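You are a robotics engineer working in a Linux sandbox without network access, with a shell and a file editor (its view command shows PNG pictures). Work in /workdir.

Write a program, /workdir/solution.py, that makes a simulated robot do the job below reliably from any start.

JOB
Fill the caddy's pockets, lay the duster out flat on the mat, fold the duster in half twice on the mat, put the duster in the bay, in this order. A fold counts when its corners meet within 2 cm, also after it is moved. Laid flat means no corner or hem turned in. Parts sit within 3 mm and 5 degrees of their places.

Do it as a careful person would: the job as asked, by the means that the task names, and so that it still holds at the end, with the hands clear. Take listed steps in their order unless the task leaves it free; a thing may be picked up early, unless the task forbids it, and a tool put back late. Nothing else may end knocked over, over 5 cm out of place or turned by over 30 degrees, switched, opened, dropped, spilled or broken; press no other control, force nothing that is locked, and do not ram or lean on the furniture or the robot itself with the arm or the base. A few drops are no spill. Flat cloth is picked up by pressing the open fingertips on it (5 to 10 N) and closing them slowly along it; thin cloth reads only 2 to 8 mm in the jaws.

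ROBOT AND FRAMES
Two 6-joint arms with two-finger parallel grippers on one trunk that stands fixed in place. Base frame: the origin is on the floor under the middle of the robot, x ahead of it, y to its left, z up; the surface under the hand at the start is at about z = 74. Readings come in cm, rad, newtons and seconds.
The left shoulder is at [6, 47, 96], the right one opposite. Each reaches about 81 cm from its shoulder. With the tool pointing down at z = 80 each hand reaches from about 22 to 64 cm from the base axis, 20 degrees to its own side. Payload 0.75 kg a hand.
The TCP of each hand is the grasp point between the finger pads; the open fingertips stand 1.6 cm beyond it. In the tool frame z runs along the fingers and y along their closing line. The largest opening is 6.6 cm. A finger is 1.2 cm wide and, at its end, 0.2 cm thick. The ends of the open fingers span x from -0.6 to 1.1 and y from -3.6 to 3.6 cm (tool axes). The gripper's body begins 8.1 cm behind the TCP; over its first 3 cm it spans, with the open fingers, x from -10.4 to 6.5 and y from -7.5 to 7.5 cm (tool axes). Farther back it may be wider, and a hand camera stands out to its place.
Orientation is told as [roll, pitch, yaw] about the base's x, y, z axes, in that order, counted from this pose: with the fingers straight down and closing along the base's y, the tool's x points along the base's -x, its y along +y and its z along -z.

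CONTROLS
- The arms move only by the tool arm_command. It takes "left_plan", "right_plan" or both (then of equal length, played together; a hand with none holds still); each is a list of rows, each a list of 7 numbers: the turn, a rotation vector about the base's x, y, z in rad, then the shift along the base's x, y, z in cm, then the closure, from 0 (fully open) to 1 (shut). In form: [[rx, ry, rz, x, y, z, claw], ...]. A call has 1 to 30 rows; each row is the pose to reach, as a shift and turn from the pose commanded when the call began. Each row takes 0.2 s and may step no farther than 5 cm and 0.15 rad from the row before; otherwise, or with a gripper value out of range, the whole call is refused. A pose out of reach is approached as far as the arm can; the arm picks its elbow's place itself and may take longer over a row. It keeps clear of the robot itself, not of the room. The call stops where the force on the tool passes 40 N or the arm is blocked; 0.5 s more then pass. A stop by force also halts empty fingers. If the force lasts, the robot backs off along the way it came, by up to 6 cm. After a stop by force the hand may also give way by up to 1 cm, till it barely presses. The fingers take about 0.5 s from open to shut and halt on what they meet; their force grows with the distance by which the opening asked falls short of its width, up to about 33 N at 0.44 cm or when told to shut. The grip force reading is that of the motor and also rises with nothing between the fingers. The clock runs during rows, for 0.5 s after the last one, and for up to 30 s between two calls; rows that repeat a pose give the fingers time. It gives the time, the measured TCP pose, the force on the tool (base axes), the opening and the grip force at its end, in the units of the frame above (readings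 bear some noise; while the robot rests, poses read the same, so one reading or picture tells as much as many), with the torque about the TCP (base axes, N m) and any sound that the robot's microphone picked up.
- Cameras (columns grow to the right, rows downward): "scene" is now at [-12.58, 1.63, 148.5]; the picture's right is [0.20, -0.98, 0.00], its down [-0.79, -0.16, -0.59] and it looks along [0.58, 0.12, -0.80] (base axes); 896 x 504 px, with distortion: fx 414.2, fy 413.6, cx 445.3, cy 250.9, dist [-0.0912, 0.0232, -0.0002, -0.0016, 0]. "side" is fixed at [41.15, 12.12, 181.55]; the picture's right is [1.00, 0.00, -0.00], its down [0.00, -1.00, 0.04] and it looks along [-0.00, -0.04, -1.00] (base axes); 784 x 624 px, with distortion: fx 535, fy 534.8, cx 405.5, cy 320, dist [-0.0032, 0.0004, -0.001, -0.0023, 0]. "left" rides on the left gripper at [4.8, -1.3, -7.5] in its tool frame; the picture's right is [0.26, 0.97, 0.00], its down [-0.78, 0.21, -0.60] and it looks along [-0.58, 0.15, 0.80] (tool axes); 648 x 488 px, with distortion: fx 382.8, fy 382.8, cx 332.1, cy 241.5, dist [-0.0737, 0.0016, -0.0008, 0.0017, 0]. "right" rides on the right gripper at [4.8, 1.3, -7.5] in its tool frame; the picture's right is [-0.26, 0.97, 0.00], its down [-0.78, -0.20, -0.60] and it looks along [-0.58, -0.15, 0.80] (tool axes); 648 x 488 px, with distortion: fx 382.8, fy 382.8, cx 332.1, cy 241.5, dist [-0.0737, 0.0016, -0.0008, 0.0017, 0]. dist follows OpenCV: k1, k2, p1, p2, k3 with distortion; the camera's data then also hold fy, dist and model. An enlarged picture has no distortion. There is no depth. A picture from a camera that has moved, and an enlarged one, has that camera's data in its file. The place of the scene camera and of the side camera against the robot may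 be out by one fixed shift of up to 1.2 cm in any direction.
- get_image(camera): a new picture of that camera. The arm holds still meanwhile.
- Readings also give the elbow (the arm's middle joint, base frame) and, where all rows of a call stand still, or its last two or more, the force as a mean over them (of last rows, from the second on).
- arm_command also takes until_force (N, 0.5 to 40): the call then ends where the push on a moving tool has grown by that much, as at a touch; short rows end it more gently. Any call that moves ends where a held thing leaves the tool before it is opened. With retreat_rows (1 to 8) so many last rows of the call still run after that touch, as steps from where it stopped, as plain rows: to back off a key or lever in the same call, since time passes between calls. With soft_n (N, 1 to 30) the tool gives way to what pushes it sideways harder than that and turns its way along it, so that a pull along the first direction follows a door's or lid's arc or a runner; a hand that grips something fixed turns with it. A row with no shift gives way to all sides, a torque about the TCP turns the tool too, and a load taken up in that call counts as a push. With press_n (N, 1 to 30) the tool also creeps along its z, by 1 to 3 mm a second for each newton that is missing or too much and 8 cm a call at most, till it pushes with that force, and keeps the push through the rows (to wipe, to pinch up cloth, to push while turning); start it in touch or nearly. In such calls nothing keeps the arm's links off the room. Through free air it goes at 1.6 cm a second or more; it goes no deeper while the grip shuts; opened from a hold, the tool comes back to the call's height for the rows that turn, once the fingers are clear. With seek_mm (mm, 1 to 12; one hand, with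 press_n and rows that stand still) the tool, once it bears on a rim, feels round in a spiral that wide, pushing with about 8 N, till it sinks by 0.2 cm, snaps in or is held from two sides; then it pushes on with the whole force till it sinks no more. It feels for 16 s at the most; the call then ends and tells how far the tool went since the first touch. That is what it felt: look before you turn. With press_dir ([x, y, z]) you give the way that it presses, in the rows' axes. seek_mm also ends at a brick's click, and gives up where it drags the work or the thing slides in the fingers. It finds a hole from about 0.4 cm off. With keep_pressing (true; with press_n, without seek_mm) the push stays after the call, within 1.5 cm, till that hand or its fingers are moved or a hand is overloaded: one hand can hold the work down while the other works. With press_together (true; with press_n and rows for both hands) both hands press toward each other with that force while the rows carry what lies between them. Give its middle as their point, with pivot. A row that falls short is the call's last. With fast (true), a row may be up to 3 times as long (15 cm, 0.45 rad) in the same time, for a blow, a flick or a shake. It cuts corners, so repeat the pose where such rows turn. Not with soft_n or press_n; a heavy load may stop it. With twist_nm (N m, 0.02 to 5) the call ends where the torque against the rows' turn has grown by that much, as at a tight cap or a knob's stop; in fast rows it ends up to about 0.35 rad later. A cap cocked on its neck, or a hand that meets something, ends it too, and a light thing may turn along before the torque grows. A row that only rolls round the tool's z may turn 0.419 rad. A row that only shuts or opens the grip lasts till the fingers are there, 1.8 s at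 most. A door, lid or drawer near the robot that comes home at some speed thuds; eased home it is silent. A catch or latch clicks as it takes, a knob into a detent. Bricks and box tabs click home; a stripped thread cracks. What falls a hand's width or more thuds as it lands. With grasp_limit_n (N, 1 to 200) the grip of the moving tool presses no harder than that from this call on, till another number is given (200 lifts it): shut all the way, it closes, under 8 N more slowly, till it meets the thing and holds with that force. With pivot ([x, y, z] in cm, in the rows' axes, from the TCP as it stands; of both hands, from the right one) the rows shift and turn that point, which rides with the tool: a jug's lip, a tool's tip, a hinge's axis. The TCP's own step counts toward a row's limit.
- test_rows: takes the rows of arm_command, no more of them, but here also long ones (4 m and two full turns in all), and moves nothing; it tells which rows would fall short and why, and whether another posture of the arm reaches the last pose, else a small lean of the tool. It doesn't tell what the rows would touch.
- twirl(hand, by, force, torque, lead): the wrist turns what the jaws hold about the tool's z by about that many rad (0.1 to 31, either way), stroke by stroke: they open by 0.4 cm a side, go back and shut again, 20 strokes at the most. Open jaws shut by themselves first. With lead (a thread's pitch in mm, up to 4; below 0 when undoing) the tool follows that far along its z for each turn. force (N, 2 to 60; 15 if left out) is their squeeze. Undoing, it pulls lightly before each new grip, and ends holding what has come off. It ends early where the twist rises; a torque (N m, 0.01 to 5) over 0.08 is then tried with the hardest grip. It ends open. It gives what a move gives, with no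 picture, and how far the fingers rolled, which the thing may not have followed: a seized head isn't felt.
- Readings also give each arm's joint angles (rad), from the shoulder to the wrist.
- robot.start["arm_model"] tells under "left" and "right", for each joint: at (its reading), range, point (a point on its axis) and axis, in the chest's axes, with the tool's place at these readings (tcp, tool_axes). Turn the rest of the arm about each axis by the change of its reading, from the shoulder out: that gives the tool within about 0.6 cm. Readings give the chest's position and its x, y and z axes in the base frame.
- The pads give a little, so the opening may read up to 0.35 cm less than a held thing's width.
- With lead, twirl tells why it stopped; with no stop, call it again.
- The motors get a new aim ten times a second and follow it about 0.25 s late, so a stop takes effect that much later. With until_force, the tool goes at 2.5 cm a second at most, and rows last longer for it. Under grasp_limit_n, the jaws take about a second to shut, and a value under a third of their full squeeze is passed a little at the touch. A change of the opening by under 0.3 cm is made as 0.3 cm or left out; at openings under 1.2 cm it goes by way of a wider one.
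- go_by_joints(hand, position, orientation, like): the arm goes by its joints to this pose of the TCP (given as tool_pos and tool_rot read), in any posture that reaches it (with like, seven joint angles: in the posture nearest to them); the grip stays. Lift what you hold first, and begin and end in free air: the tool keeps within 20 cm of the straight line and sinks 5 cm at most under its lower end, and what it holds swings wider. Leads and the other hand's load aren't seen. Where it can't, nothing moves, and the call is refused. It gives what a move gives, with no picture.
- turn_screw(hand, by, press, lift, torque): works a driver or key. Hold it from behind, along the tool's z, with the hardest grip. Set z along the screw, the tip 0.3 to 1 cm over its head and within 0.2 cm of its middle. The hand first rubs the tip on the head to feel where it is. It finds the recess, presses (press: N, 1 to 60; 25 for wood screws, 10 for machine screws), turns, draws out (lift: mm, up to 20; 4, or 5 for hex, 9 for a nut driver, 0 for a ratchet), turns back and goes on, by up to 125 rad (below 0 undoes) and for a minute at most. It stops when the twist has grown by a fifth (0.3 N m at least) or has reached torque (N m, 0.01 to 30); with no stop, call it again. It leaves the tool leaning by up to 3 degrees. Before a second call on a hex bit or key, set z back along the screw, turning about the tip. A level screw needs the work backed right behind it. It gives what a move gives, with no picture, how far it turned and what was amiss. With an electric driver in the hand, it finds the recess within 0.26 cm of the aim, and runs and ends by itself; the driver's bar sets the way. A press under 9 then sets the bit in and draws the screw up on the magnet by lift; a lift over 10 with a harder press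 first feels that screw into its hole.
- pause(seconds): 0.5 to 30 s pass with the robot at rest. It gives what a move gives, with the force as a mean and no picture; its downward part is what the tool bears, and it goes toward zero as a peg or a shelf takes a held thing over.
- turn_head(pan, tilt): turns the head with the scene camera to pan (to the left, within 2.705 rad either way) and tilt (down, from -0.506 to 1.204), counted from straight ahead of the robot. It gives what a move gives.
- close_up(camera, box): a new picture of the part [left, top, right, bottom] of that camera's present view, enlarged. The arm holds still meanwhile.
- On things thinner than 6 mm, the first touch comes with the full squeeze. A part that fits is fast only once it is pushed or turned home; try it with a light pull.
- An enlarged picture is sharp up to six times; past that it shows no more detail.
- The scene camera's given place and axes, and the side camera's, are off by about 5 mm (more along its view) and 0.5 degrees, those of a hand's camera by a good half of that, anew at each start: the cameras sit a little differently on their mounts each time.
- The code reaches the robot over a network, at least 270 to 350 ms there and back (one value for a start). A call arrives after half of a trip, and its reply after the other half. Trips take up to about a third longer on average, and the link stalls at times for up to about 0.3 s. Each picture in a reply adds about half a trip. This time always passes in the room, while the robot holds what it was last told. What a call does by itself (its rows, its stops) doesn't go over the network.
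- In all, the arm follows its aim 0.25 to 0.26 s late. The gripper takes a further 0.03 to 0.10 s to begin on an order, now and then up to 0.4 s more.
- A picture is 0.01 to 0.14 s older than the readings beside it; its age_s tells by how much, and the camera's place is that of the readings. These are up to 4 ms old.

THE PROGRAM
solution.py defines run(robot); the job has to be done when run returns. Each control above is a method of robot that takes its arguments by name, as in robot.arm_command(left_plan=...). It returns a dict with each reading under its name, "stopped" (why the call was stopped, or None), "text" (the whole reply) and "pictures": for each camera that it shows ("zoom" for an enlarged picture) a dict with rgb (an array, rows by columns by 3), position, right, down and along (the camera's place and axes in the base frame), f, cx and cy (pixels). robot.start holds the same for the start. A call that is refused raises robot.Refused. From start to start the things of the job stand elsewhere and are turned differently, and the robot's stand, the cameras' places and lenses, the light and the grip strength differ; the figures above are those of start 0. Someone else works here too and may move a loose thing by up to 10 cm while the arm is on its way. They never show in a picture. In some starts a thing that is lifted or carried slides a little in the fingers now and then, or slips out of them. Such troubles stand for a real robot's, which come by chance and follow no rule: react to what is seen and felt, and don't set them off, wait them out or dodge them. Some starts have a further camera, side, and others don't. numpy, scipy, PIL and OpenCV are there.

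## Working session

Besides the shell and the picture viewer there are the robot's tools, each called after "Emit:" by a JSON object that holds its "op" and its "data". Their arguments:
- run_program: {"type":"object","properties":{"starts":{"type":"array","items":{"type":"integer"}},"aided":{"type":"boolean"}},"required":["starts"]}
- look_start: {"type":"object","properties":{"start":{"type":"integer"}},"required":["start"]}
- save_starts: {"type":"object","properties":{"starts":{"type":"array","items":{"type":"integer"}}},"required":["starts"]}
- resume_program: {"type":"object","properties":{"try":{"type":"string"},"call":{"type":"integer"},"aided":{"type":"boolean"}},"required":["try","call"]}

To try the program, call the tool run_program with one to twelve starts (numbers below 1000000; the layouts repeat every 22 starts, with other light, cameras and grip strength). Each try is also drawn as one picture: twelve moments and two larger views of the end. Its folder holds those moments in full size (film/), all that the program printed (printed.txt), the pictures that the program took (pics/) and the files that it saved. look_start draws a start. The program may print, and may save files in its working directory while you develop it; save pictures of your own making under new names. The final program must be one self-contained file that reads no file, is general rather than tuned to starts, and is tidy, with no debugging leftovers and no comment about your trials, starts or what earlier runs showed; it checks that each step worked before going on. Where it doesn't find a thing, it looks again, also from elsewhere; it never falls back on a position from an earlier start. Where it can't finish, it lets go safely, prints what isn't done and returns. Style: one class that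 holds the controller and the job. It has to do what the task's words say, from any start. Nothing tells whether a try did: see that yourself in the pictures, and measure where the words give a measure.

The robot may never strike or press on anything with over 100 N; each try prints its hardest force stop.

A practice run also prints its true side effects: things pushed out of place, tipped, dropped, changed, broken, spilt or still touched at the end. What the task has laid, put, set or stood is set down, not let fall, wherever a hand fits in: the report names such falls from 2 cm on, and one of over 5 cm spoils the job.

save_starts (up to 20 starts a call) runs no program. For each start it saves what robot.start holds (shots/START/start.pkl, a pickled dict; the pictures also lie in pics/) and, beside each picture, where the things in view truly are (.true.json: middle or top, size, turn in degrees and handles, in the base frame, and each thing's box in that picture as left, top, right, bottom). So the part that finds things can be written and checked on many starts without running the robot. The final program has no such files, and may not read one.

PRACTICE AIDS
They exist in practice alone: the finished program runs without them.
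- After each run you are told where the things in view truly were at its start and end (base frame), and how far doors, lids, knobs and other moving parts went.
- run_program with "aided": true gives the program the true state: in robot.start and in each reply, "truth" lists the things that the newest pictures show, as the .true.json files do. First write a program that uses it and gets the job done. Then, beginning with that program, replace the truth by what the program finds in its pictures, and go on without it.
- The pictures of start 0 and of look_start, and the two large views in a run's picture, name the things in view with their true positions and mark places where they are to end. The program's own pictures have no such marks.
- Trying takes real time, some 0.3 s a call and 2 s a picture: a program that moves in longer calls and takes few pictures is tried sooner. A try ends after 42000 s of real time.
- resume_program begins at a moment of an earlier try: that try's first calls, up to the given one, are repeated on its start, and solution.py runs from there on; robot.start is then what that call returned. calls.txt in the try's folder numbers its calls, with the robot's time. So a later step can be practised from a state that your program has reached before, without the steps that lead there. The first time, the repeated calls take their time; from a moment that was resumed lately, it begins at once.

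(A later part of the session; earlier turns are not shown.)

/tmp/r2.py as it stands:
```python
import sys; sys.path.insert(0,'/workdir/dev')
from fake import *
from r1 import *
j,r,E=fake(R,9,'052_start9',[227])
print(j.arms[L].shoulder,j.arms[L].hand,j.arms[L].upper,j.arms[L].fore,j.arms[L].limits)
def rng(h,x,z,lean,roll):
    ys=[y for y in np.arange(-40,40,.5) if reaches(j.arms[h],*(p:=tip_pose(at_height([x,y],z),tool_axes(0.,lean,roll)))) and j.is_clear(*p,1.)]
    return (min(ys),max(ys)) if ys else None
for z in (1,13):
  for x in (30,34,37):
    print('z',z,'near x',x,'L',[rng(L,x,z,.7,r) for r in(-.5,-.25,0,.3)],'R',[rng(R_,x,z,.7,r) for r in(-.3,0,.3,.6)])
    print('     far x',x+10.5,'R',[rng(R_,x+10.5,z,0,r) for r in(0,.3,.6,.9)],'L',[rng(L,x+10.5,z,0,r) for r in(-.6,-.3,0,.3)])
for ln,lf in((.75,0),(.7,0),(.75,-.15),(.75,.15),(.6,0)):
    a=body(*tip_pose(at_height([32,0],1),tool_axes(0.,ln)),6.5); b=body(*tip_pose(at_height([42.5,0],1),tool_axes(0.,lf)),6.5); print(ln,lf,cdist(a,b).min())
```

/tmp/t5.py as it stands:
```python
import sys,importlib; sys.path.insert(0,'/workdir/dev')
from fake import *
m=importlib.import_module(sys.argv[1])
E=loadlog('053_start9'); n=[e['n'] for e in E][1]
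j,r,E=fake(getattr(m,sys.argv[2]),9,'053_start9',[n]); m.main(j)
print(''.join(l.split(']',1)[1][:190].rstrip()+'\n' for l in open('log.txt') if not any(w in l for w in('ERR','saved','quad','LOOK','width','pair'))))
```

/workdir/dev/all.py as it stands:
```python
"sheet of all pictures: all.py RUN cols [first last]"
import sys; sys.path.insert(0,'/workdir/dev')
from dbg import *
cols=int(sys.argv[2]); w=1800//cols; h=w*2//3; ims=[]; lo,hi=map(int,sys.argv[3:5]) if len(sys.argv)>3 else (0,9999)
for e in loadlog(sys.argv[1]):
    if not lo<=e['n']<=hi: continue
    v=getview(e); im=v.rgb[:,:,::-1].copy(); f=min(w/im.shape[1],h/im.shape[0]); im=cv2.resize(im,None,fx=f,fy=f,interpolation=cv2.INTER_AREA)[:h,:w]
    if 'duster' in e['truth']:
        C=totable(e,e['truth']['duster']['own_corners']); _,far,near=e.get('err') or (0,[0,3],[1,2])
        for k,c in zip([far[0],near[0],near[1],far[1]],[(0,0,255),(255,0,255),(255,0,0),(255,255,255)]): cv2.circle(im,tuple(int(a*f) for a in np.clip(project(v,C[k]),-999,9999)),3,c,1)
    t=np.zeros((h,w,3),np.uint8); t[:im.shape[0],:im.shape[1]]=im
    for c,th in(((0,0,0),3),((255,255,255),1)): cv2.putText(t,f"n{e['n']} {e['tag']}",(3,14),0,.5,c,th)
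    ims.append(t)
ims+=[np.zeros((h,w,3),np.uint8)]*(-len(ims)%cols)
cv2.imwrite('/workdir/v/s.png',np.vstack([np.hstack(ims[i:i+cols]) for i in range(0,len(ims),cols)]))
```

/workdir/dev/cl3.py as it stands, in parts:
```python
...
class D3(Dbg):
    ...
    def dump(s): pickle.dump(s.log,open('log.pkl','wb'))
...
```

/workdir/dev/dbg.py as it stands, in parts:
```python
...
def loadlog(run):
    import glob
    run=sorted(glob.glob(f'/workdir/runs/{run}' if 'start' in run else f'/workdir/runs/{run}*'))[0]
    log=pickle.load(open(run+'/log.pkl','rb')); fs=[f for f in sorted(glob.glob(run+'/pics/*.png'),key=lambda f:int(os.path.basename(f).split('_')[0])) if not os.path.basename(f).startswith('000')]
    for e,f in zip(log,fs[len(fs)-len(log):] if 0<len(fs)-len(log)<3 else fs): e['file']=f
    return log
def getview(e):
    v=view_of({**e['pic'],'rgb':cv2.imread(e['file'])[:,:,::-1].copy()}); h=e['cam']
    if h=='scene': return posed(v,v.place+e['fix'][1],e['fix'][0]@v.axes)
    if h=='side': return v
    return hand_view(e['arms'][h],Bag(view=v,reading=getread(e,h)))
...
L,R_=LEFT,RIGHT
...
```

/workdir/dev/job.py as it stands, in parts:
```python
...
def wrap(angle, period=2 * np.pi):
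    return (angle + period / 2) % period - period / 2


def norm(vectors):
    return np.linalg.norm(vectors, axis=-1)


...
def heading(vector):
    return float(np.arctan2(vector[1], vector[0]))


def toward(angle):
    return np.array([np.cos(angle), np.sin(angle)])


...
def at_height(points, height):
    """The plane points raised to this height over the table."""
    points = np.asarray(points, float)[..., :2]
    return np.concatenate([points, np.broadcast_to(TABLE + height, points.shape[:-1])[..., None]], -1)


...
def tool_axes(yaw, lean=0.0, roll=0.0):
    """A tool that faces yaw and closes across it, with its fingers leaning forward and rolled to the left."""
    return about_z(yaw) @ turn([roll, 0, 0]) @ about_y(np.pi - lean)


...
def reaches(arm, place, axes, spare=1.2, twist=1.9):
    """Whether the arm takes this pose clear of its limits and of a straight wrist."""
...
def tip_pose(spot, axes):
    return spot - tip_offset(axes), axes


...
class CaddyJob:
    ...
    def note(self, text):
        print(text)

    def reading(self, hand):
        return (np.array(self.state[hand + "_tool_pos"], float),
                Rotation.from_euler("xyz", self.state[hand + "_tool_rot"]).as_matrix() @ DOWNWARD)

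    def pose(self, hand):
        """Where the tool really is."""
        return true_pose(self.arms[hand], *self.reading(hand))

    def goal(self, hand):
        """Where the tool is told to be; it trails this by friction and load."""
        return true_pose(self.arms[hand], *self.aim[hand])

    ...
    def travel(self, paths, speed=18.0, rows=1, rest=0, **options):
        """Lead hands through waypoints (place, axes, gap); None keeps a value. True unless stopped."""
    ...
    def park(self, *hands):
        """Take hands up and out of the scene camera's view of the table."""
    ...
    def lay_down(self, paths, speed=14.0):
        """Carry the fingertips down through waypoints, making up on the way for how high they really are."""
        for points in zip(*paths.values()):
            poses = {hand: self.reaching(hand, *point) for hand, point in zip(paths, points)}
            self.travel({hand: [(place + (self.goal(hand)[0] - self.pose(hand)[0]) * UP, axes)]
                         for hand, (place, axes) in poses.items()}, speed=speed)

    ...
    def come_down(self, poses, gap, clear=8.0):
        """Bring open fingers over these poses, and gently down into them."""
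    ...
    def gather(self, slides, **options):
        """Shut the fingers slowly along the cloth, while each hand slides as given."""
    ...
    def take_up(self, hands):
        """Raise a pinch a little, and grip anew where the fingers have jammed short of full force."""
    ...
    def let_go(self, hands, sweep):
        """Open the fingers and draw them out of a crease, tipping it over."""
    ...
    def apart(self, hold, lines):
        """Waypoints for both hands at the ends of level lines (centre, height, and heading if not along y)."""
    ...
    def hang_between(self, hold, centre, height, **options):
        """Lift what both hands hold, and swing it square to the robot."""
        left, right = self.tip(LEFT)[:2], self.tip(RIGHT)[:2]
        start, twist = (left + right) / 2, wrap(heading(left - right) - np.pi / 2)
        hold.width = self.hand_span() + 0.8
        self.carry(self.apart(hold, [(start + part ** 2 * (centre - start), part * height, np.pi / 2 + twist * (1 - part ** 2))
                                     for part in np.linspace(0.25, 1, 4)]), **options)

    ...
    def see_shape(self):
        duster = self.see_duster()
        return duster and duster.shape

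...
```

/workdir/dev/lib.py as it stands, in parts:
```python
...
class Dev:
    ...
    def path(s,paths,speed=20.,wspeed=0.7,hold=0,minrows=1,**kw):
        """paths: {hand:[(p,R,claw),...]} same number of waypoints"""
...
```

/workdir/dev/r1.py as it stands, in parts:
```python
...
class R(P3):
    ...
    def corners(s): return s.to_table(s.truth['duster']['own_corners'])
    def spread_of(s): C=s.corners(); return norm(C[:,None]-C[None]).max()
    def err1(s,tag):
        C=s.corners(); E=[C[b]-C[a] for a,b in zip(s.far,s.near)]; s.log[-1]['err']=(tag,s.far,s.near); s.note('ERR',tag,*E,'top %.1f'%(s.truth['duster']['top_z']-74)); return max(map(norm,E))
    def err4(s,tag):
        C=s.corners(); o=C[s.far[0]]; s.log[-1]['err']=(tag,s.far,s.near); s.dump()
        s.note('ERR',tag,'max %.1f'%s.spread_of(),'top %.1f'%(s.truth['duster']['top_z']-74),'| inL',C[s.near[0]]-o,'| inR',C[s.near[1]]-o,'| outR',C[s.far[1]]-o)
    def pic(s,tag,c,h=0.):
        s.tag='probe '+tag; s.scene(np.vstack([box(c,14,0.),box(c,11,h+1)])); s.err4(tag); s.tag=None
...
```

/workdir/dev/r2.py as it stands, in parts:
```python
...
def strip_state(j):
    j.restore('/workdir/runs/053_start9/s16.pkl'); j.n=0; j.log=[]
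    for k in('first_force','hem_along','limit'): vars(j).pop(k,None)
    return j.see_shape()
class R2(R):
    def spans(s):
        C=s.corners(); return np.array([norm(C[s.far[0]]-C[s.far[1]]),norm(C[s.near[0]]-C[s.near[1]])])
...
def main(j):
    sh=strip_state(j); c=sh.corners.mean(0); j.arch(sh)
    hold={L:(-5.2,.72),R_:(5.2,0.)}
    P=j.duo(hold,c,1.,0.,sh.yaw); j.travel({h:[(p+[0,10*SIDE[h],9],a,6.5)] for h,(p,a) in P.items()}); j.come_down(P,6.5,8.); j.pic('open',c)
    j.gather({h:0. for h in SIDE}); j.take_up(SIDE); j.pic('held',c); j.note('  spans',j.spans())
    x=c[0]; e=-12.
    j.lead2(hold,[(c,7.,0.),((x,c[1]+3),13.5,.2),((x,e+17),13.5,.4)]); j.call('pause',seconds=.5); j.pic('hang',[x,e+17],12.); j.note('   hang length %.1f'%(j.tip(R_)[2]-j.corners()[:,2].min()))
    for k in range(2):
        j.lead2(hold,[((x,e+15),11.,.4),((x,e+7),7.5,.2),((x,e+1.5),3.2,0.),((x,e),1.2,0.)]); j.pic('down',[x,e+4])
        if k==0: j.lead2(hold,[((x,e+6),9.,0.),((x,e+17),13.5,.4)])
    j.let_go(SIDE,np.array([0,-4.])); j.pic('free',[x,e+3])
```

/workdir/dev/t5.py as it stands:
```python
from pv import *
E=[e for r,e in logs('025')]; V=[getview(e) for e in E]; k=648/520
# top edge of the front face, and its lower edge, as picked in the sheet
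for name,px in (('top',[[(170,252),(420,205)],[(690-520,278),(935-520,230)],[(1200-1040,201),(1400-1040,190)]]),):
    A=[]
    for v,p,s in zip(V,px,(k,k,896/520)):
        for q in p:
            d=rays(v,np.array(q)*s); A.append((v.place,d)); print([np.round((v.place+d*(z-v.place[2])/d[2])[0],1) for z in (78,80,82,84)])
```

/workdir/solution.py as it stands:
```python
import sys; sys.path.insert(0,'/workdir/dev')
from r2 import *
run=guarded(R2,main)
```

View /workdir/v/s.png

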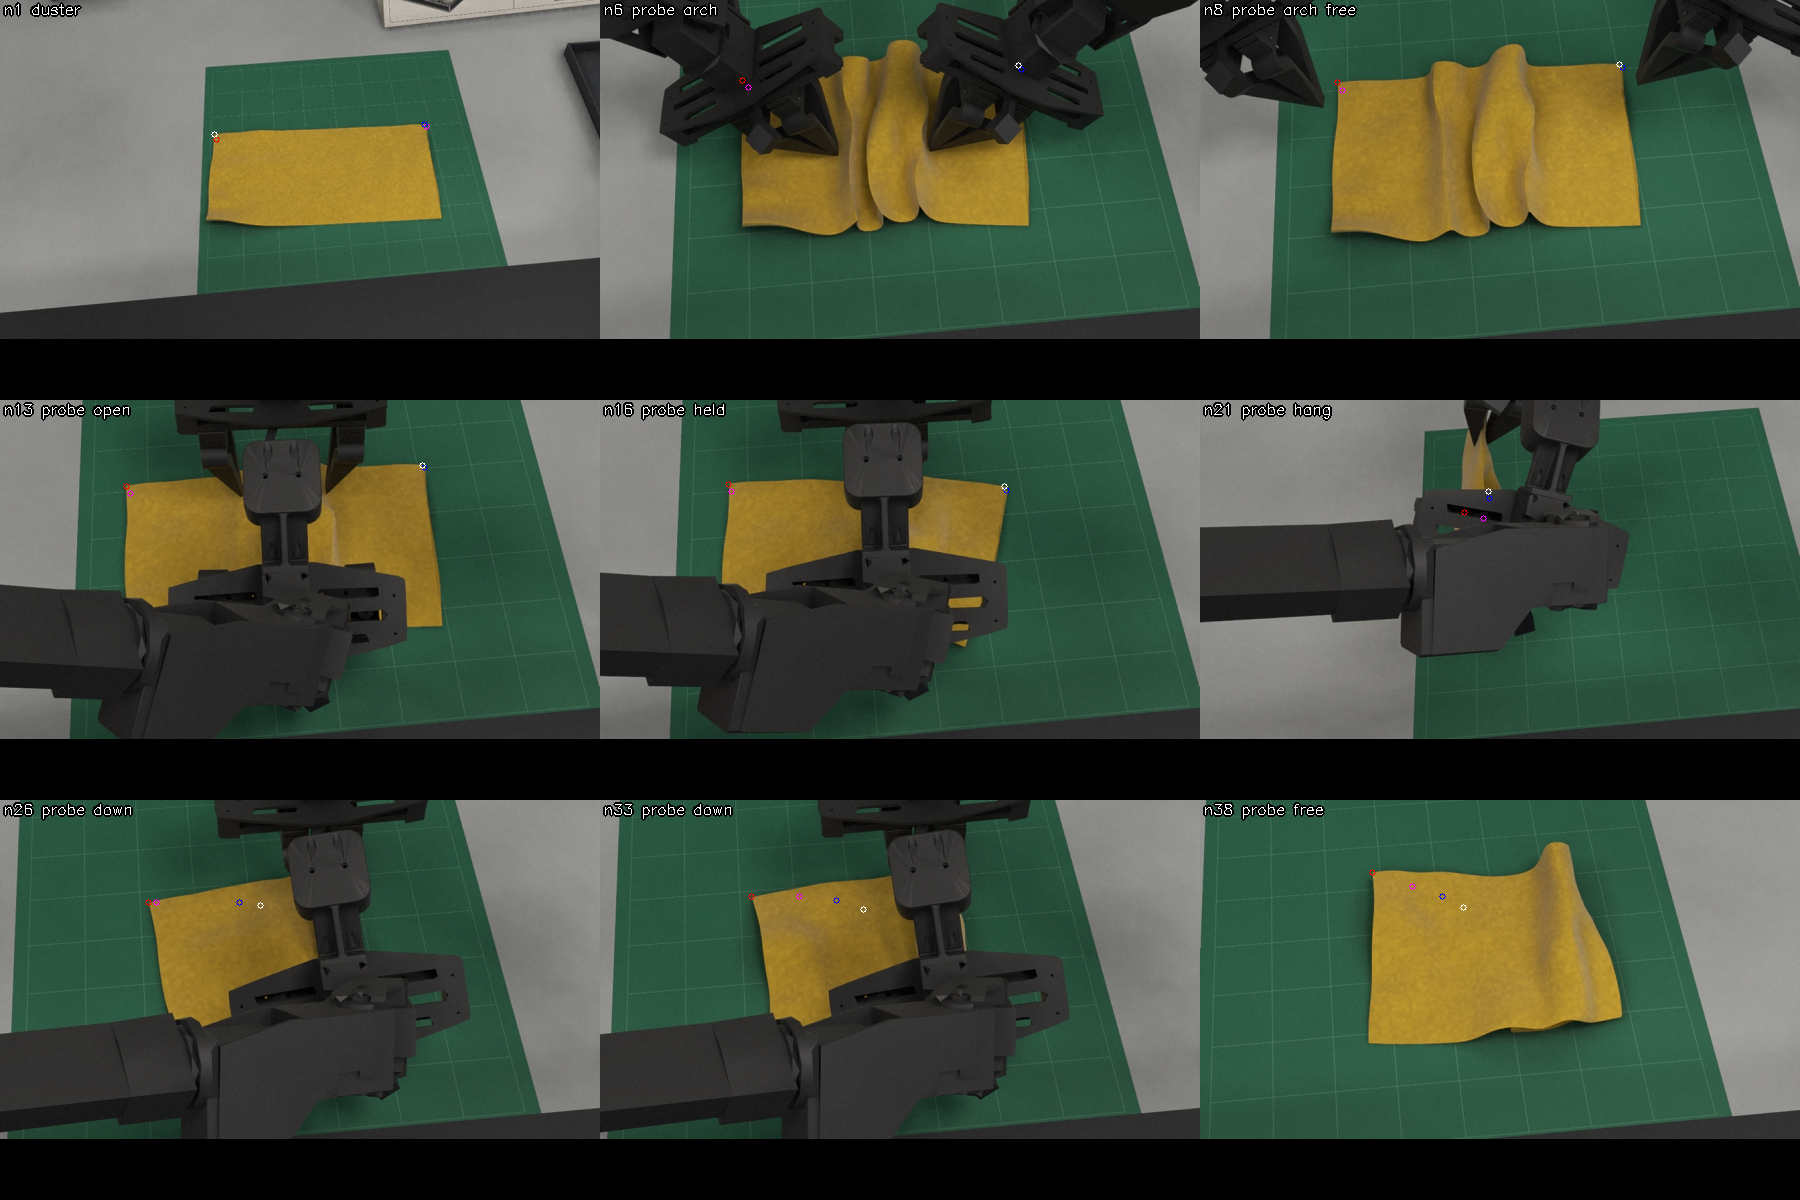

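```bash
cd /workdir; cat > dev/r3.py <<'E'
from r2 import *
class R3(R2):
    def err4(s,tag):
        C=s.corners(); o=C[s.far[0]]; s.log[-1]['err']=(tag,s.far,s.near); s.dump()
        s.note('ERR',tag,'max %.1f'%s.spread_of(),'top %.1f'%(s.truth['duster']['top_z']-74),'| inL',C[s.near[0]]-o,'| inR',C[s.near[1]]-o,'| outR',C[s.far[1]]-o,'| spans',s.spans())
    def swivel(s,h,centre,angle,target,force=3):
        yaw=heading(centre-s.arms[h].shoulder[:2])-angle/2
        P=[tip_pose(at_height(centre+p*(target-centre),.4),tool_axes(yaw+p*angle)) for p in np.linspace(0,1,5)]
        s.note('swivel',h,centre,target,[reaches(s.arms[h],*p) for p in P])
        s.come_down({h:P[0]},WIDE_GAP,5.); off=s.goal(h)[0]-P[0][0]; fix=s.goal(h)[1]@P[0][1].T
        s.travel({h:[(),(),()]+[(p+off,fix@a) for p,a in P[1:]]},speed=5,rest=1,press_n=force,press_dir=[0,0,-1])
        s.note('  end',s.tip(h),s.pose(h)[1][:,2],heading(s.pose(h)[1][:,1])-heading(P[0][1][:,1]))
        s.aim[h]=s.reading(h); s.park(h)
    def facing(s,h,spot,line,lean=.75): return tip_pose(at_height(spot,.4),tool_axes(line-np.pi*(h==L),lean))
    def nip2(s,P,force=3):
        s.come_down(P,WIDE_GAP,6.); s.gather({h:0. for h in P},press_n=force,press_dir=[0,0,-1]); s.take_up(P)
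    def hang_lay(s,end,path=((14,11.5),(8,9.5),(1.5,4.5),(0,3.2),(0,1.0)),top=15.5):
        hold=Bag(facing=True); s.hang_between(hold,end+[19,0],top,speed=10,rest=3); s.pic('hang',end+[19,0],14.); s.note('   hang length %.1f'%(s.tip(R_)[2]-s.corners()[:,2].min()),hold.width)
        s.lay_down(s.apart(hold,[(end+[b,0],z) for b,z in path]),10); s.pic('down',end+[5,0])
def main(j):
    sh=strip_state(j); c=sh.corners.mean(0); j.swivel(R_,c,np.pi/2-sh.yaw,np.array([41.,-3.]))
    sh=j.see_shape(); j.err4('turned')
    if abs(sh.yaw)>.35 or sh.sides[0]<25: return
    ends={L:sh.corners[:2].mean(0),R_:sh.corners[2:].mean(0)}; line=heading(ends[L]-ends[R_]); u=toward(line); c=sh.corners.mean(0)
    j.nip2({R_:j.facing(R_,ends[R_]+1.8*u,line)},4); j.pic('seed',c)
    j.nip2({L:j.facing(L,ends[L]-2.4*u,line)}); j.pic('nip',c)
    end=np.array([34.,-2.]); j.hang_lay(end)
    j.let_go(SIDE,np.array([-3.5,0])); sh=j.see_shape(); j.err4('free')
    c=sh.corners.mean(0); j.swivel(R_,c,np.pi/2-sh.yaw,c+[0,-4]); j.see_shape(); j.err4('packet turned')
E
sed -i 's/r2 import/r3 import/; s/R2/R3/' solution.py; cat solution.py; python3 /tmp/t5.py r3 R3
```

```text
import sys; sys.path.insert(0,'/workdir/dev')
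from r3 import *
run=guarded(R3,main)
 swivel right [37.26 -3.41] [41. -3.] [True, True, True, True, True]
   at r e=[ 0. -0.  0.] lean=0 F=0.3
   end [41.  -3.  74.4] [ 0.  0. -1.] -4.660943108216463
```

Emit:
{"op": "resume_program", "data": {"try": "053_start9", "call": 243, "aided": true}}

```text
start 9: the program ran to its end; ended at 525 s after 7 calls; force stops 0; side effects: none; picture: runs/069_start9/film.png
truly, at the start (base frame, cm): lens cleaner bottle middle [56.5, -36.7, 78.8], turned 165.0 degrees; pocket line tester middle [27.2, -33.4, 77.4], turned 69.0 degrees; pocket torch middle [35.5, -31.1, 77.8], turned 45.0 degrees; fuse case middle [42.3, -34.2, 75.8], turned 6.0 degrees; spare lock relay middle [41.6, -25.8, 75.9], turned 62.0 degrees; spare push switch middle [48.1, -28.5, 75.8], turned -164.0 degrees; small screw pot middle [50.2, -36.2, 76.0], turned -158.0 degrees; duster middle [39.4, 13.9, 75.5], its own corners [[44.1, 20.2, 74.1], [40.2, 14.9, 74.1], [29.0, 5.1, 74.1], [29.5, 14.5, 74.1]], 28% lying open; mat top [39.6, -6.0, 74.0], turned -90.0 degrees; bay top [45.6, -52.5, 74.4], turned -90.0 degrees; service caddy middle [38.8, -52.5, 75.2], turned -90.0 degrees; leaflet middle [74.3, -35.7, 87.3], turned -87.0 degrees
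truly, at the end (base frame, cm): lens cleaner bottle middle [32.6, -45.7, 79.2], turned 164.0 degrees; pocket line tester middle [32.7, -52.5, 77.8], turned 89.0 degrees; pocket torch middle [32.6, -59.4, 78.2], turned 43.0 degrees; fuse case middle [26.0, -45.1, 76.2], turned -90.0 degrees; spare lock relay middle [26.0, -50.4, 76.3], turned 90.0 degrees; spare push switch middle [26.1, -54.9, 76.2], turned 46.0 degrees; small screw pot middle [26.0, -59.9, 76.4], turned 171.0 degrees; duster middle [41.5, -0.8, 74.2], its own corners [[33.6, 12.6, 74.1], [57.4, -3.8, 74.1], [57.3, -3.5, 74.3], [33.7, 13.4, 74.2]], 51% lying open; mat top [39.6, -6.0, 74.0], turned -90.0 degrees; bay top [45.7, -52.5, 74.4], turned -90.0 degrees; service caddy middle [38.8, -52.5, 75.2], turned -90.0 degrees
```

```bash
cd /workdir; R=$(ls runs | tail -1); echo $R; cut -c1-230 runs/$R/log.txt; python3 dev/all.py $R 3
```

```text
069_start9
[1|p1|t506|r2] LOOK 0.51 at [-2.4   2.59] [15.05 29.79 15.01 29.38] -3 [0.49 1.22 0.42 0.1 ] 1.12 0.03 true 0.51 top 1.8 [29.1, 0.4, 29.2, 0.9, 28.9, 29.4]
[1|p1|t506|r2] swivel right [37.26 -3.4 ] [41. -3.] [True, True, True, True, True]
[4|p1|t515|r11]   at r e=[0.07 0.47 0.14] lean=0 F=1.2
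[5|p1|t520|r31]   end [40.91 -2.5  73.98] [-0.    0.03 -1.  ] -4.663676329138281
[7|p2|t524|r42] LOOK 0.50 at [1.82 5.02] [29.64 15.09 28.94 14.86] -36 [0.52 0.54 1.09 0.16] 0.81 0.04 true 0.51 top 1.7 [28.9, 0.4, 29.0, 0.8, 28.7, 29.3]
[7|p2|t524|r42] ERR turned max 29.3 top 1.7 | inL [-0.1 -0.8 -0.1] | inR [ 23.64 -17.28  -0.1 ] | outR [ 23.54 -16.98   0.1 ] | spans [29.03 28.9 ]
```

View /workdir/v/s.png

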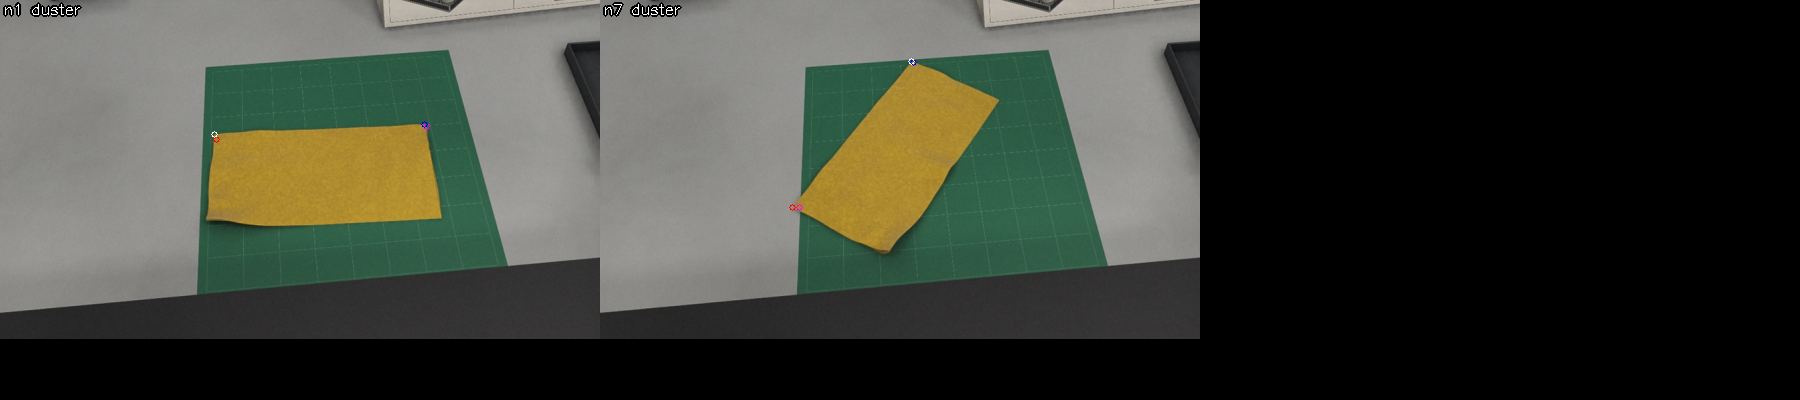

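```bash
cd /workdir; python3 - <<'E'
s=open('dev/r3.py').read()
i=s.index('def main')
s=s[:i]+'''    def turn_to(s,sh,angle,target,force=5):
        for k in range(4):
            c=sh.corners.mean(0); goal=sh.yaw+angle; s.swivel(L if c[1]+target[1]>0 else R_,c,angle,target,force)
            sh=s.see_shape(); s.err4('turned'); angle=wrap(goal-.25*angle-sh.yaw,np.pi/2)+.25*angle
            if abs(angle)<.15 and norm(sh.corners.mean(0)-target)<2.5: break
        return sh
def main(j):
    sh=j.turn_to(strip_state(j),np.pi/2+.05,np.array([41.,-3.]))
    if abs(sh.yaw)>.35 or sh.sides[0]<25: return
    ends={L:sh.corners[:2].mean(0),R_:sh.corners[2:].mean(0)}; line=heading(ends[L]-ends[R_]); u=toward(line); c=sh.corners.mean(0)
    j.nip2({R_:j.facing(R_,ends[R_]+1.8*u,line)},4); j.pic('seed',c)
    j.nip2({L:j.facing(L,ends[L]-2.4*u,line)}); j.pic('nip',c)
    end=np.array([34.,-2.]); j.hang_lay(end)
    j.let_go(SIDE,np.array([-3.5,0])); sh=j.see_shape(); j.err4('free')
    j.turn_to(sh,np.pi/2-sh.yaw,sh.corners.mean(0)+[0,-4])
'''
open('dev/r3.py','w').write(s)
E
cat > dev/show.sh <<'E'
cd /workdir; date; R=$(ls runs | tail -1); echo $R; cut -c1-230 runs/$R/log.txt; python3 dev/all.py $R ${1:-3}
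E
```

```text
(no output)
```

Emit:
{"op": "resume_program", "data": {"try": "053_start9", "call": 243, "aided": true}}

```text
start 9: the program ran to its end; ended at 618 s after 42 calls; force stops 0; side effects: none; picture: runs/070_start9/film.png
truly, at the start (base frame, cm): lens cleaner bottle middle [56.5, -36.7, 78.8], turned 165.0 degrees; pocket line tester middle [27.2, -33.4, 77.4], turned 69.0 degrees; pocket torch middle [35.5, -31.1, 77.8], turned 45.0 degrees; fuse case middle [42.3, -34.2, 75.8], turned 6.0 degrees; spare lock relay middle [41.6, -25.8, 75.9], turned 62.0 degrees; spare push switch middle [48.1, -28.5, 75.8], turned -164.0 degrees; small screw pot middle [50.2, -36.2, 76.0], turned -158.0 degrees; duster middle [39.4, 13.9, 75.5], its own corners [[44.1, 20.2, 74.1], [40.2, 14.9, 74.1], [29.0, 5.1, 74.1], [29.5, 14.5, 74.1]], 28% lying open; mat top [39.6, -6.0, 74.0], turned -90.0 degrees; bay top [45.6, -52.5, 74.4], turned -90.0 degrees; service caddy middle [38.8, -52.5, 75.2], turned -90.0 degrees; leaflet middle [74.3, -35.7, 87.3], turned -87.0 degrees
truly, at the end (base frame, cm): lens cleaner bottle middle [32.6, -45.7, 79.2], turned 164.0 degrees; pocket line tester middle [32.7, -52.5, 77.8], turned 89.0 degrees; pocket torch middle [32.6, -59.4, 78.2], turned 43.0 degrees; fuse case middle [26.0, -45.1, 76.2], turned -90.0 degrees; spare lock relay middle [26.0, -50.4, 76.3], turned 90.0 degrees; spare push switch middle [26.1, -54.9, 76.2], turned 46.0 degrees; small screw pot middle [26.0, -59.9, 76.4], turned 171.0 degrees; duster middle [39.2, -6.1, 74.6], its own corners [[36.8, 3.1, 74.4], [37.5, 4.1, 76.1], [30.3, -0.6, 74.1], [31.6, -0.3, 74.1]], 31% lying open; mat top [39.6, -6.0, 74.0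], turned -90.0 degrees; bay top [45.7, -52.5, 74.4], turned -90.0 degrees; service caddy middle [38.8, -52.5, 75.2], turned -90.0 degrees
```

```bash
sh /workdir/dev/show.sh
```

```text
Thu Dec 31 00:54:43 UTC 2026
070_start9
[1|p1|t506|r1] LOOK 0.51 at [-2.4   2.59] [15.05 29.79 15.01 29.38] -3 [0.49 1.22 0.42 0.1 ] 1.12 0.03 true 0.51 top 1.8 [29.1, 0.4, 29.2, 0.9, 28.9, 29.4]
[1|p1|t506|r1] swivel right [37.26 -3.4 ] [41. -3.] [True, True, True, True, True]
[4|p1|t515|r11]   at r e=[0.07 0.26 0.19] lean=0 F=1.9
[5|p1|t520|r34]   end [40.79 -2.29 73.98] [-0.    0.04 -1.  ] -4.667532073813416
[7|p2|t524|r48] LOOK 0.51 at [1.3  4.97] [29.47 15.1  29.2  14.85] -26 [0.54 0.26 1.19 0.21] 0.87 0.03 true 0.51 top 1.7 [28.7, 0.5, 28.8, 0.8, 28.4, 29.0]
[7|p2|t524|r48] ERR turned max 29.0 top 1.7 | inL [-0.  -0.8 -0.1] | inR [ 25.85 -13.19  -0.1 ] | outR [ 25.76 -12.79   0.1 ] | spans [28.76 28.67]
[7|p2|t524|r48] swivel right [40.97 -1.06] [41. -3.] [True, True, True, True, True]
[10|p2|t532|r59]   at r e=[ 0.06 -0.05 -0.12] lean=0 F=0.5
[11|p2|t534|r70]   end [40.44 -2.21 73.96] [ 0.    0.02 -1.  ] 0.4736338552590986
[13|p3|t539|r86] LOOK 0.51 at [0.85 3.8 ] [29.8  14.83 29.43 14.84] -4 [0.53 0.12 0.91 0.18] 0.59 0.04 true 0.52 top 1.5 [29.0, 0.4, 29.2, 0.6, 28.8, 29.4]
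[13|p3|t539|r86] ERR turned max 29.4 top 1.5 | inL [ 0.3 -0.5 -0.1] | inR [29.29 -2.3  -0.1 ] | outR [29.09 -2.    0.  ] | spans [29.16 29.05]
[16|p3|t548|r99]   at r e=[ 0.06  0.   -0.04] lean=43 F=3.0
[18|p3|t555|r140]   up r [40.06 -7.69 75.38] o=0.34 g=32.2
[19|p4|t555|r142] ERR seed max 29.5 top 3.4 | inL [ 0.3 -0.2 -0.1] | inR [29.49 -1.6  -0.1 ] | outR [29.2 -1.4  0. ] | spans [29.23 29.23]
[22|p4|t564|r183]   at l e=[ 0.02 -0.12  0.01] lean=43 F=1.6
[24|p4|t579|r294]   up l [40.95  2.63 75.39] o=1.18 g=30.3
[25|p5|t579|r296] ERR nip max 25.5 top 3.8 | inL [ 0.1 -0.3 -0.1] | inR [25.39 -1.89 -0.1 ] | outR [24.4  -1.18  0.  ] | spans [24.42 25.34]
[27|p6|t584|r320] ERR hang max 9.0 top 17.9 | inL [-0.31 -3.5  -2.8 ] | inR [ 3.58 -5.11 -2.8 ] | outR [1.91 2.19 2.1 ] | spans [3.59 4.22]
[27|p6|t584|r320]    hang length 15.4 11.18675730303312
[33|p7|t592|r354] ERR down max 8.7 top 3.3 | inL [ 2.78 -5.21  0.  ] | inR [ 4.88 -5.52  1.8 ] | outR [-0.4  1.1  0. ] | spans [1.17 2.78]
[36|p8|t600|r374] LOOK 0.31 at [0.05 4.38] [16.61 14.75 18.54 18.  ] 4 [2.72 0.35 0.09 3.3 ] 2.45 0.32 true 0.31 top 3.0 [2.8, 8.7, 1.2, 5.9, 7.1, 7.6]
[36|p8|t600|r374] ERR free max 8.7 top 3.0 | inL [ 2.78 -5.21  0.  ] | inR [ 4.88 -5.52  1.8 ] | outR [-0.3  1.2  0. ] | spans [1.24 2.78]
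[36|p8|t600|r374] swivel right [39.83 -1.76] [39.83 -5.76] [True, True, True, True, True]
[39|p8|t609|r389]   at r e=[ 0.05 -0.11 -0.14] lean=0 F=2.7
[40|p8|t613|r409]   end [39.45 -5.04 74.18] [ 0.01  0.02 -1.  ] -4.7814817219941395
[42|p9|t617|r420] LOOK 0.32 at [-0.61 -0.51] [21.48 14.06 14.58 21.21] 2 [6.38 0.1  0.32 0.15] 3.27 0.56 true 0.31 top 2.8 [2.1, 8.8, 1.3, 6.2, 7.5, 7.6]
[42|p9|t617|r420] ERR turned max 8.8 top 2.8 | inL [5.21 3.38 0.3 ] | inR [5.92 4.38 2.  ] | outR [-1.3 -0.3  0. ] | spans [1.33 2.09]
```

View /workdir/v/s.png

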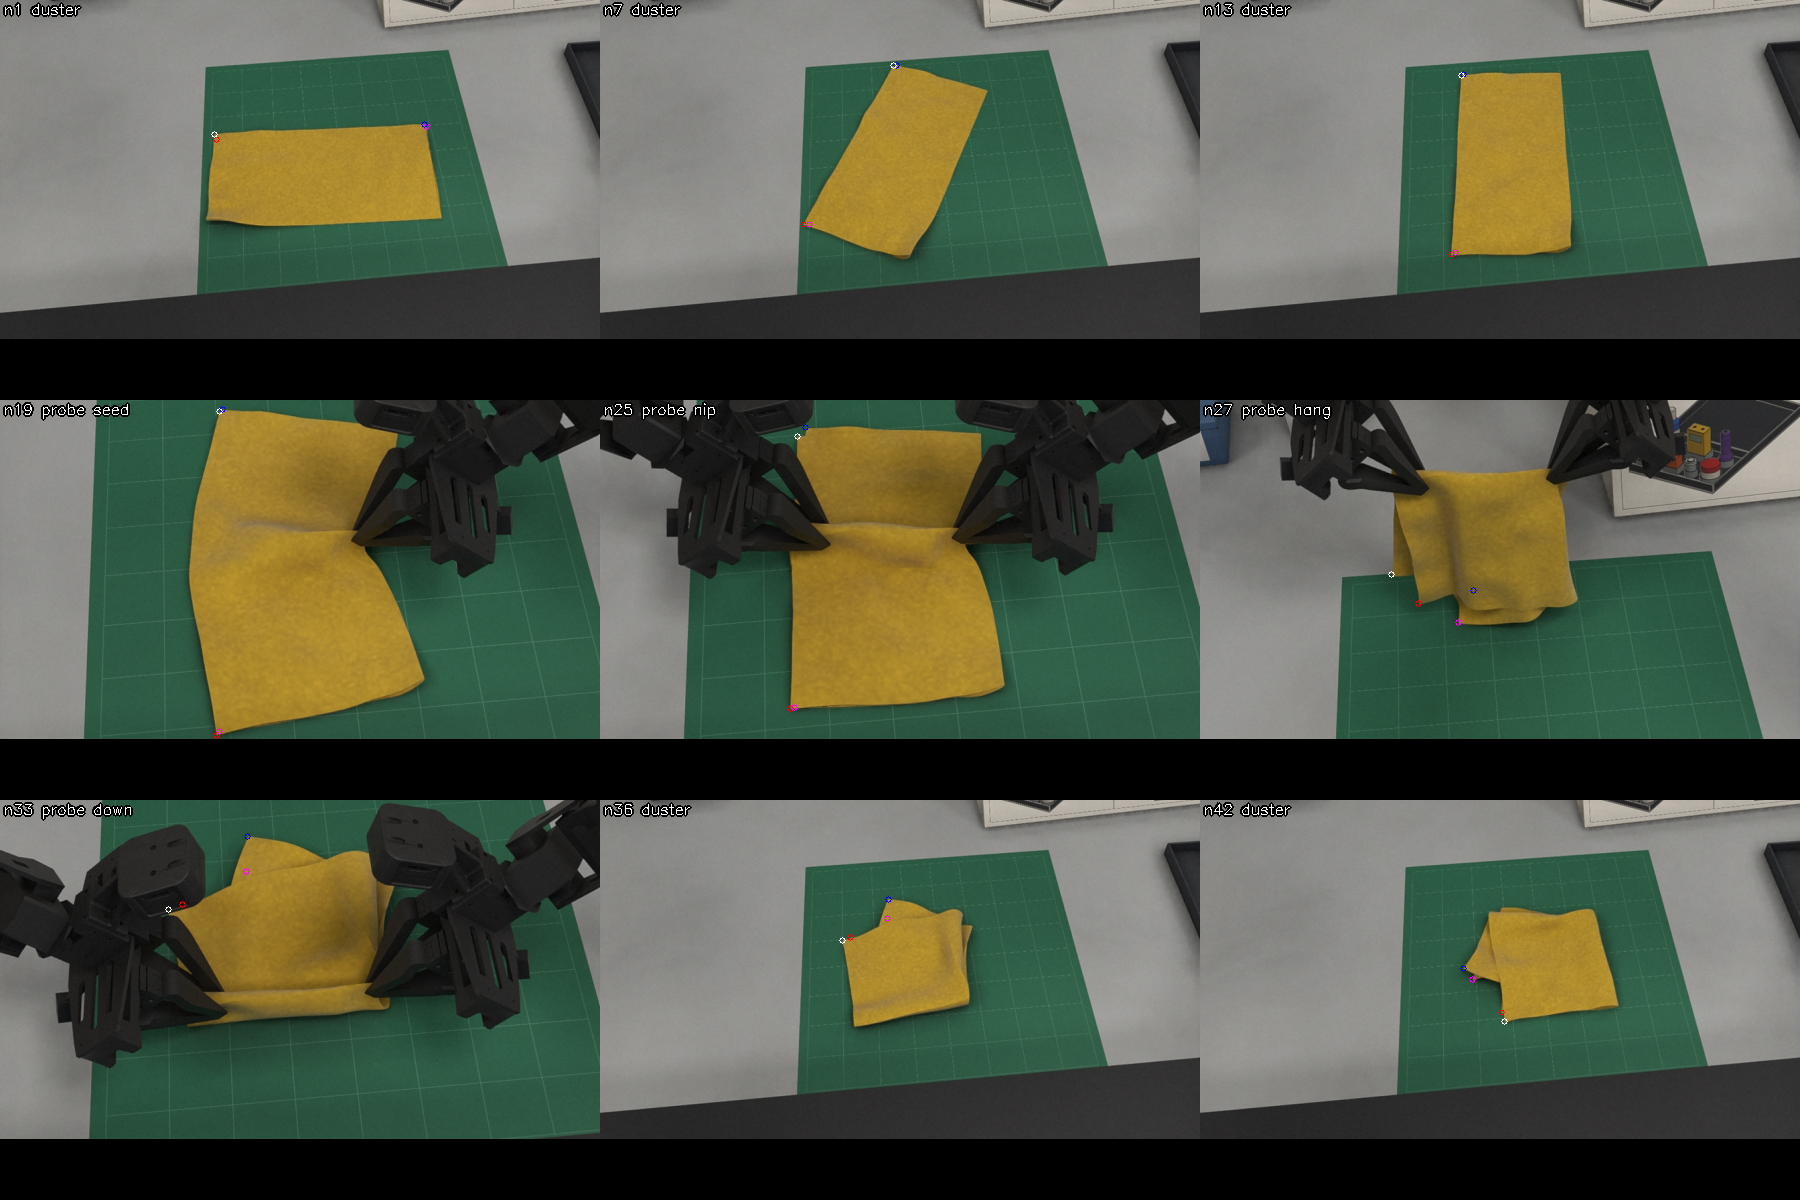

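```bash
cd /workdir; ls runs/070_start9; sed -n 20,28p runs/070_start9/calls.txt | cut -c1-260; grep -n "def call" -A22 dev/dbg.py; python3 - <<'E'
import sys; sys.path.insert(0,'/workdir/dev')
from dbg import *
E=loadlog('070_start9')
for e in E:
    if e['n'] in (19,25,27): print(e.keys()); break
E
```

```text
calls.txt
film
film.png
log.pkl
log.txt
pics
printed.txt
s1.pkl
s13.pkl
s36.pkl
s42.pkl
s7.pkl
solution.py
20 36.1 s close_up
21 42.4 s arm_command
22 42.7 s get_image
23 44.5 s arm_command
24 44.8 s get_image
25 46.4 s arm_command
26 48.0 s arm_command
27 54.9 s arm_command
28 55.9 s arm_command
14:    def call(s,c,**k):
15-        r=super().call(c,**k); s.n+=1; s.keep(r)
16-        if r.get('stopped') and 'until_force' not in k: s.note('   STOPPED '+str(r['stopped']))
17-        if c in('get_image','close_up'):
18-            P=next(iter(r['pictures'].values()))
19-            s.log.append(dict(n=s.n,cam=k['camera'],tag=s.tag,pic={a:b for a,b in P.items() if a!='rgb'},read={a:b for a,b in s.state.items() if a not in('pictures','text','truth')},truth=dict(s.truth),fix=s.scene_fix,arms={h:Bag(**vars(a)) for h,a in s.arms.items()},mat=s.mat,gap=dict(s.gap)))
20-            pickle.dump(s.log,open('log.pkl','wb'))
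21-        return r
22-    def note(s,*a): print(f"[{s.n}|p{len(s.log)}|t{s.state['t']:.0f}|r{time.time()-s.t0:.0f}]",*a,file=s.out,flush=True)
23-    def show(s,tag,*hs):
24-        s.note(tag,*(f"{h[0]}: p={s.pose(h)[0]} e={s.pose(h)[0]-s.goal(h)[0]} F={s.state[h+'_wrist_force']} o={s.opening(h)} g={s.state[h+'_grasp_force']}" for h in hs))
25-    def side(s,pts):
26-        w=s.frame['side']; px=project(w,pts).reshape(-1,2); size=np.array(w.rgb.shape[1::-1])
27-        lo=np.clip(px.min(0),0,size-40); hi=np.clip(px.max(0),lo+39,size)
28-        return s.grab('side',[int(v) for v in np.r_[lo,hi]])
29-    def save(s,name=None):
30-        d={k:v for k,v in vars(s).items() if k not in('robot','out','log','shots')}
31-        pickle.dump(d,open(name or f'state{s.n}.pkl','wb')); s.note('saved state')
32-    def restore(s,name):
33-        st=s.robot.start; vars(s).update(pickle.load(open(name,'rb'))); s.t0=time.time(); s.shots={h:[] for h in SIDE}
34-    def off(s):
35-        "table frame minus true frame, at the mat"
36-        return np.r_[s.mat.centre-np.array(s.truth['mat']['top'][:2]),0]
dict_keys(['n', 'cam', 'tag', 'pic', 'read', 'truth', 'fix', 'arms', 'mat', 'gap', 'err', 'file'])
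```

```bash
cd /workdir; python3 - <<'E'
import sys; sys.path.insert(0,'/workdir/dev')
from dbg import *
E=loadlog('070_start9'); ims=[]
for e in E:
    if e['n'] in (19,25,27,33):
        r=e['read']; print(e['n'],r['left_opening'],r['left_grasp_force'],r['right_opening'],r['left_wrist_force'],r['right_wrist_force'])
        im=getview(e).rgb[:,:,::-1]; ims.append(cv2.resize(im,(850,600)))
cv2.imwrite('v/s.png',np.vstack([np.hstack(ims[:2]),np.hstack(ims[2:])]))
E
cat runs/070_start9/calls.txt | sed -n 1,45p | tr '\n' ';'
```

```text
19 6.59 0.1 0.34 [0.1, -0.3, 0.8] [2.8, 3.4, -3.8]
25 1.18 30.3 0.34 [3.0, -2.6, -3.5] [1.2, 0.6, -1.7]
27 1.15 29.0 0.32 [-3.9, 0.9, 0.4] [-6.9, -1.7, 0.0]
33 1.15 29.8 0.32 [-1.8, -0.2, 3.0] [-1.8, 0.2, 3.0]
1 4.0 s arm_command;2 5.4 s turn_head;3 5.7 s close_up;4 12.0 s arm_command;5 12.3 s get_image;6 14.1 s arm_command;7 14.4 s get_image;8 16.0 s arm_command;9 17.2 s arm_command;10 18.5 s arm_command;11 20.1 s arm_command;12 25.0 s arm_command;13 25.3 s get_image;14 27.3 s arm_command;15 27.7 s get_image;16 29.3 s arm_command;17 30.7 s arm_command;18 32.1 s arm_command;19 35.8 s arm_command;20 36.1 s close_up;21 42.4 s arm_command;22 42.7 s get_image;23 44.5 s arm_command;24 44.8 s get_image;25 46.4 s arm_command;26 48.0 s arm_command;27 54.9 s arm_command;28 55.9 s arm_command;29 56.2 s get_image;30 58.2 s arm_command;31 58.5 s get_image;32 60.8 s arm_command;33 62.8 s arm_command;34 64.8 s arm_command;35 66.8 s arm_command;36 68.3 s arm_command;37 69.7 s arm_command;38 71.1 s arm_command;39 74.8 s arm_command;40 75.0 s close_up;41 81.5 s arm_command;42 81.8 s get_image;43 83.6 s arm_command;44 83.9 s get_image;45 85.7 s arm_command;
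```

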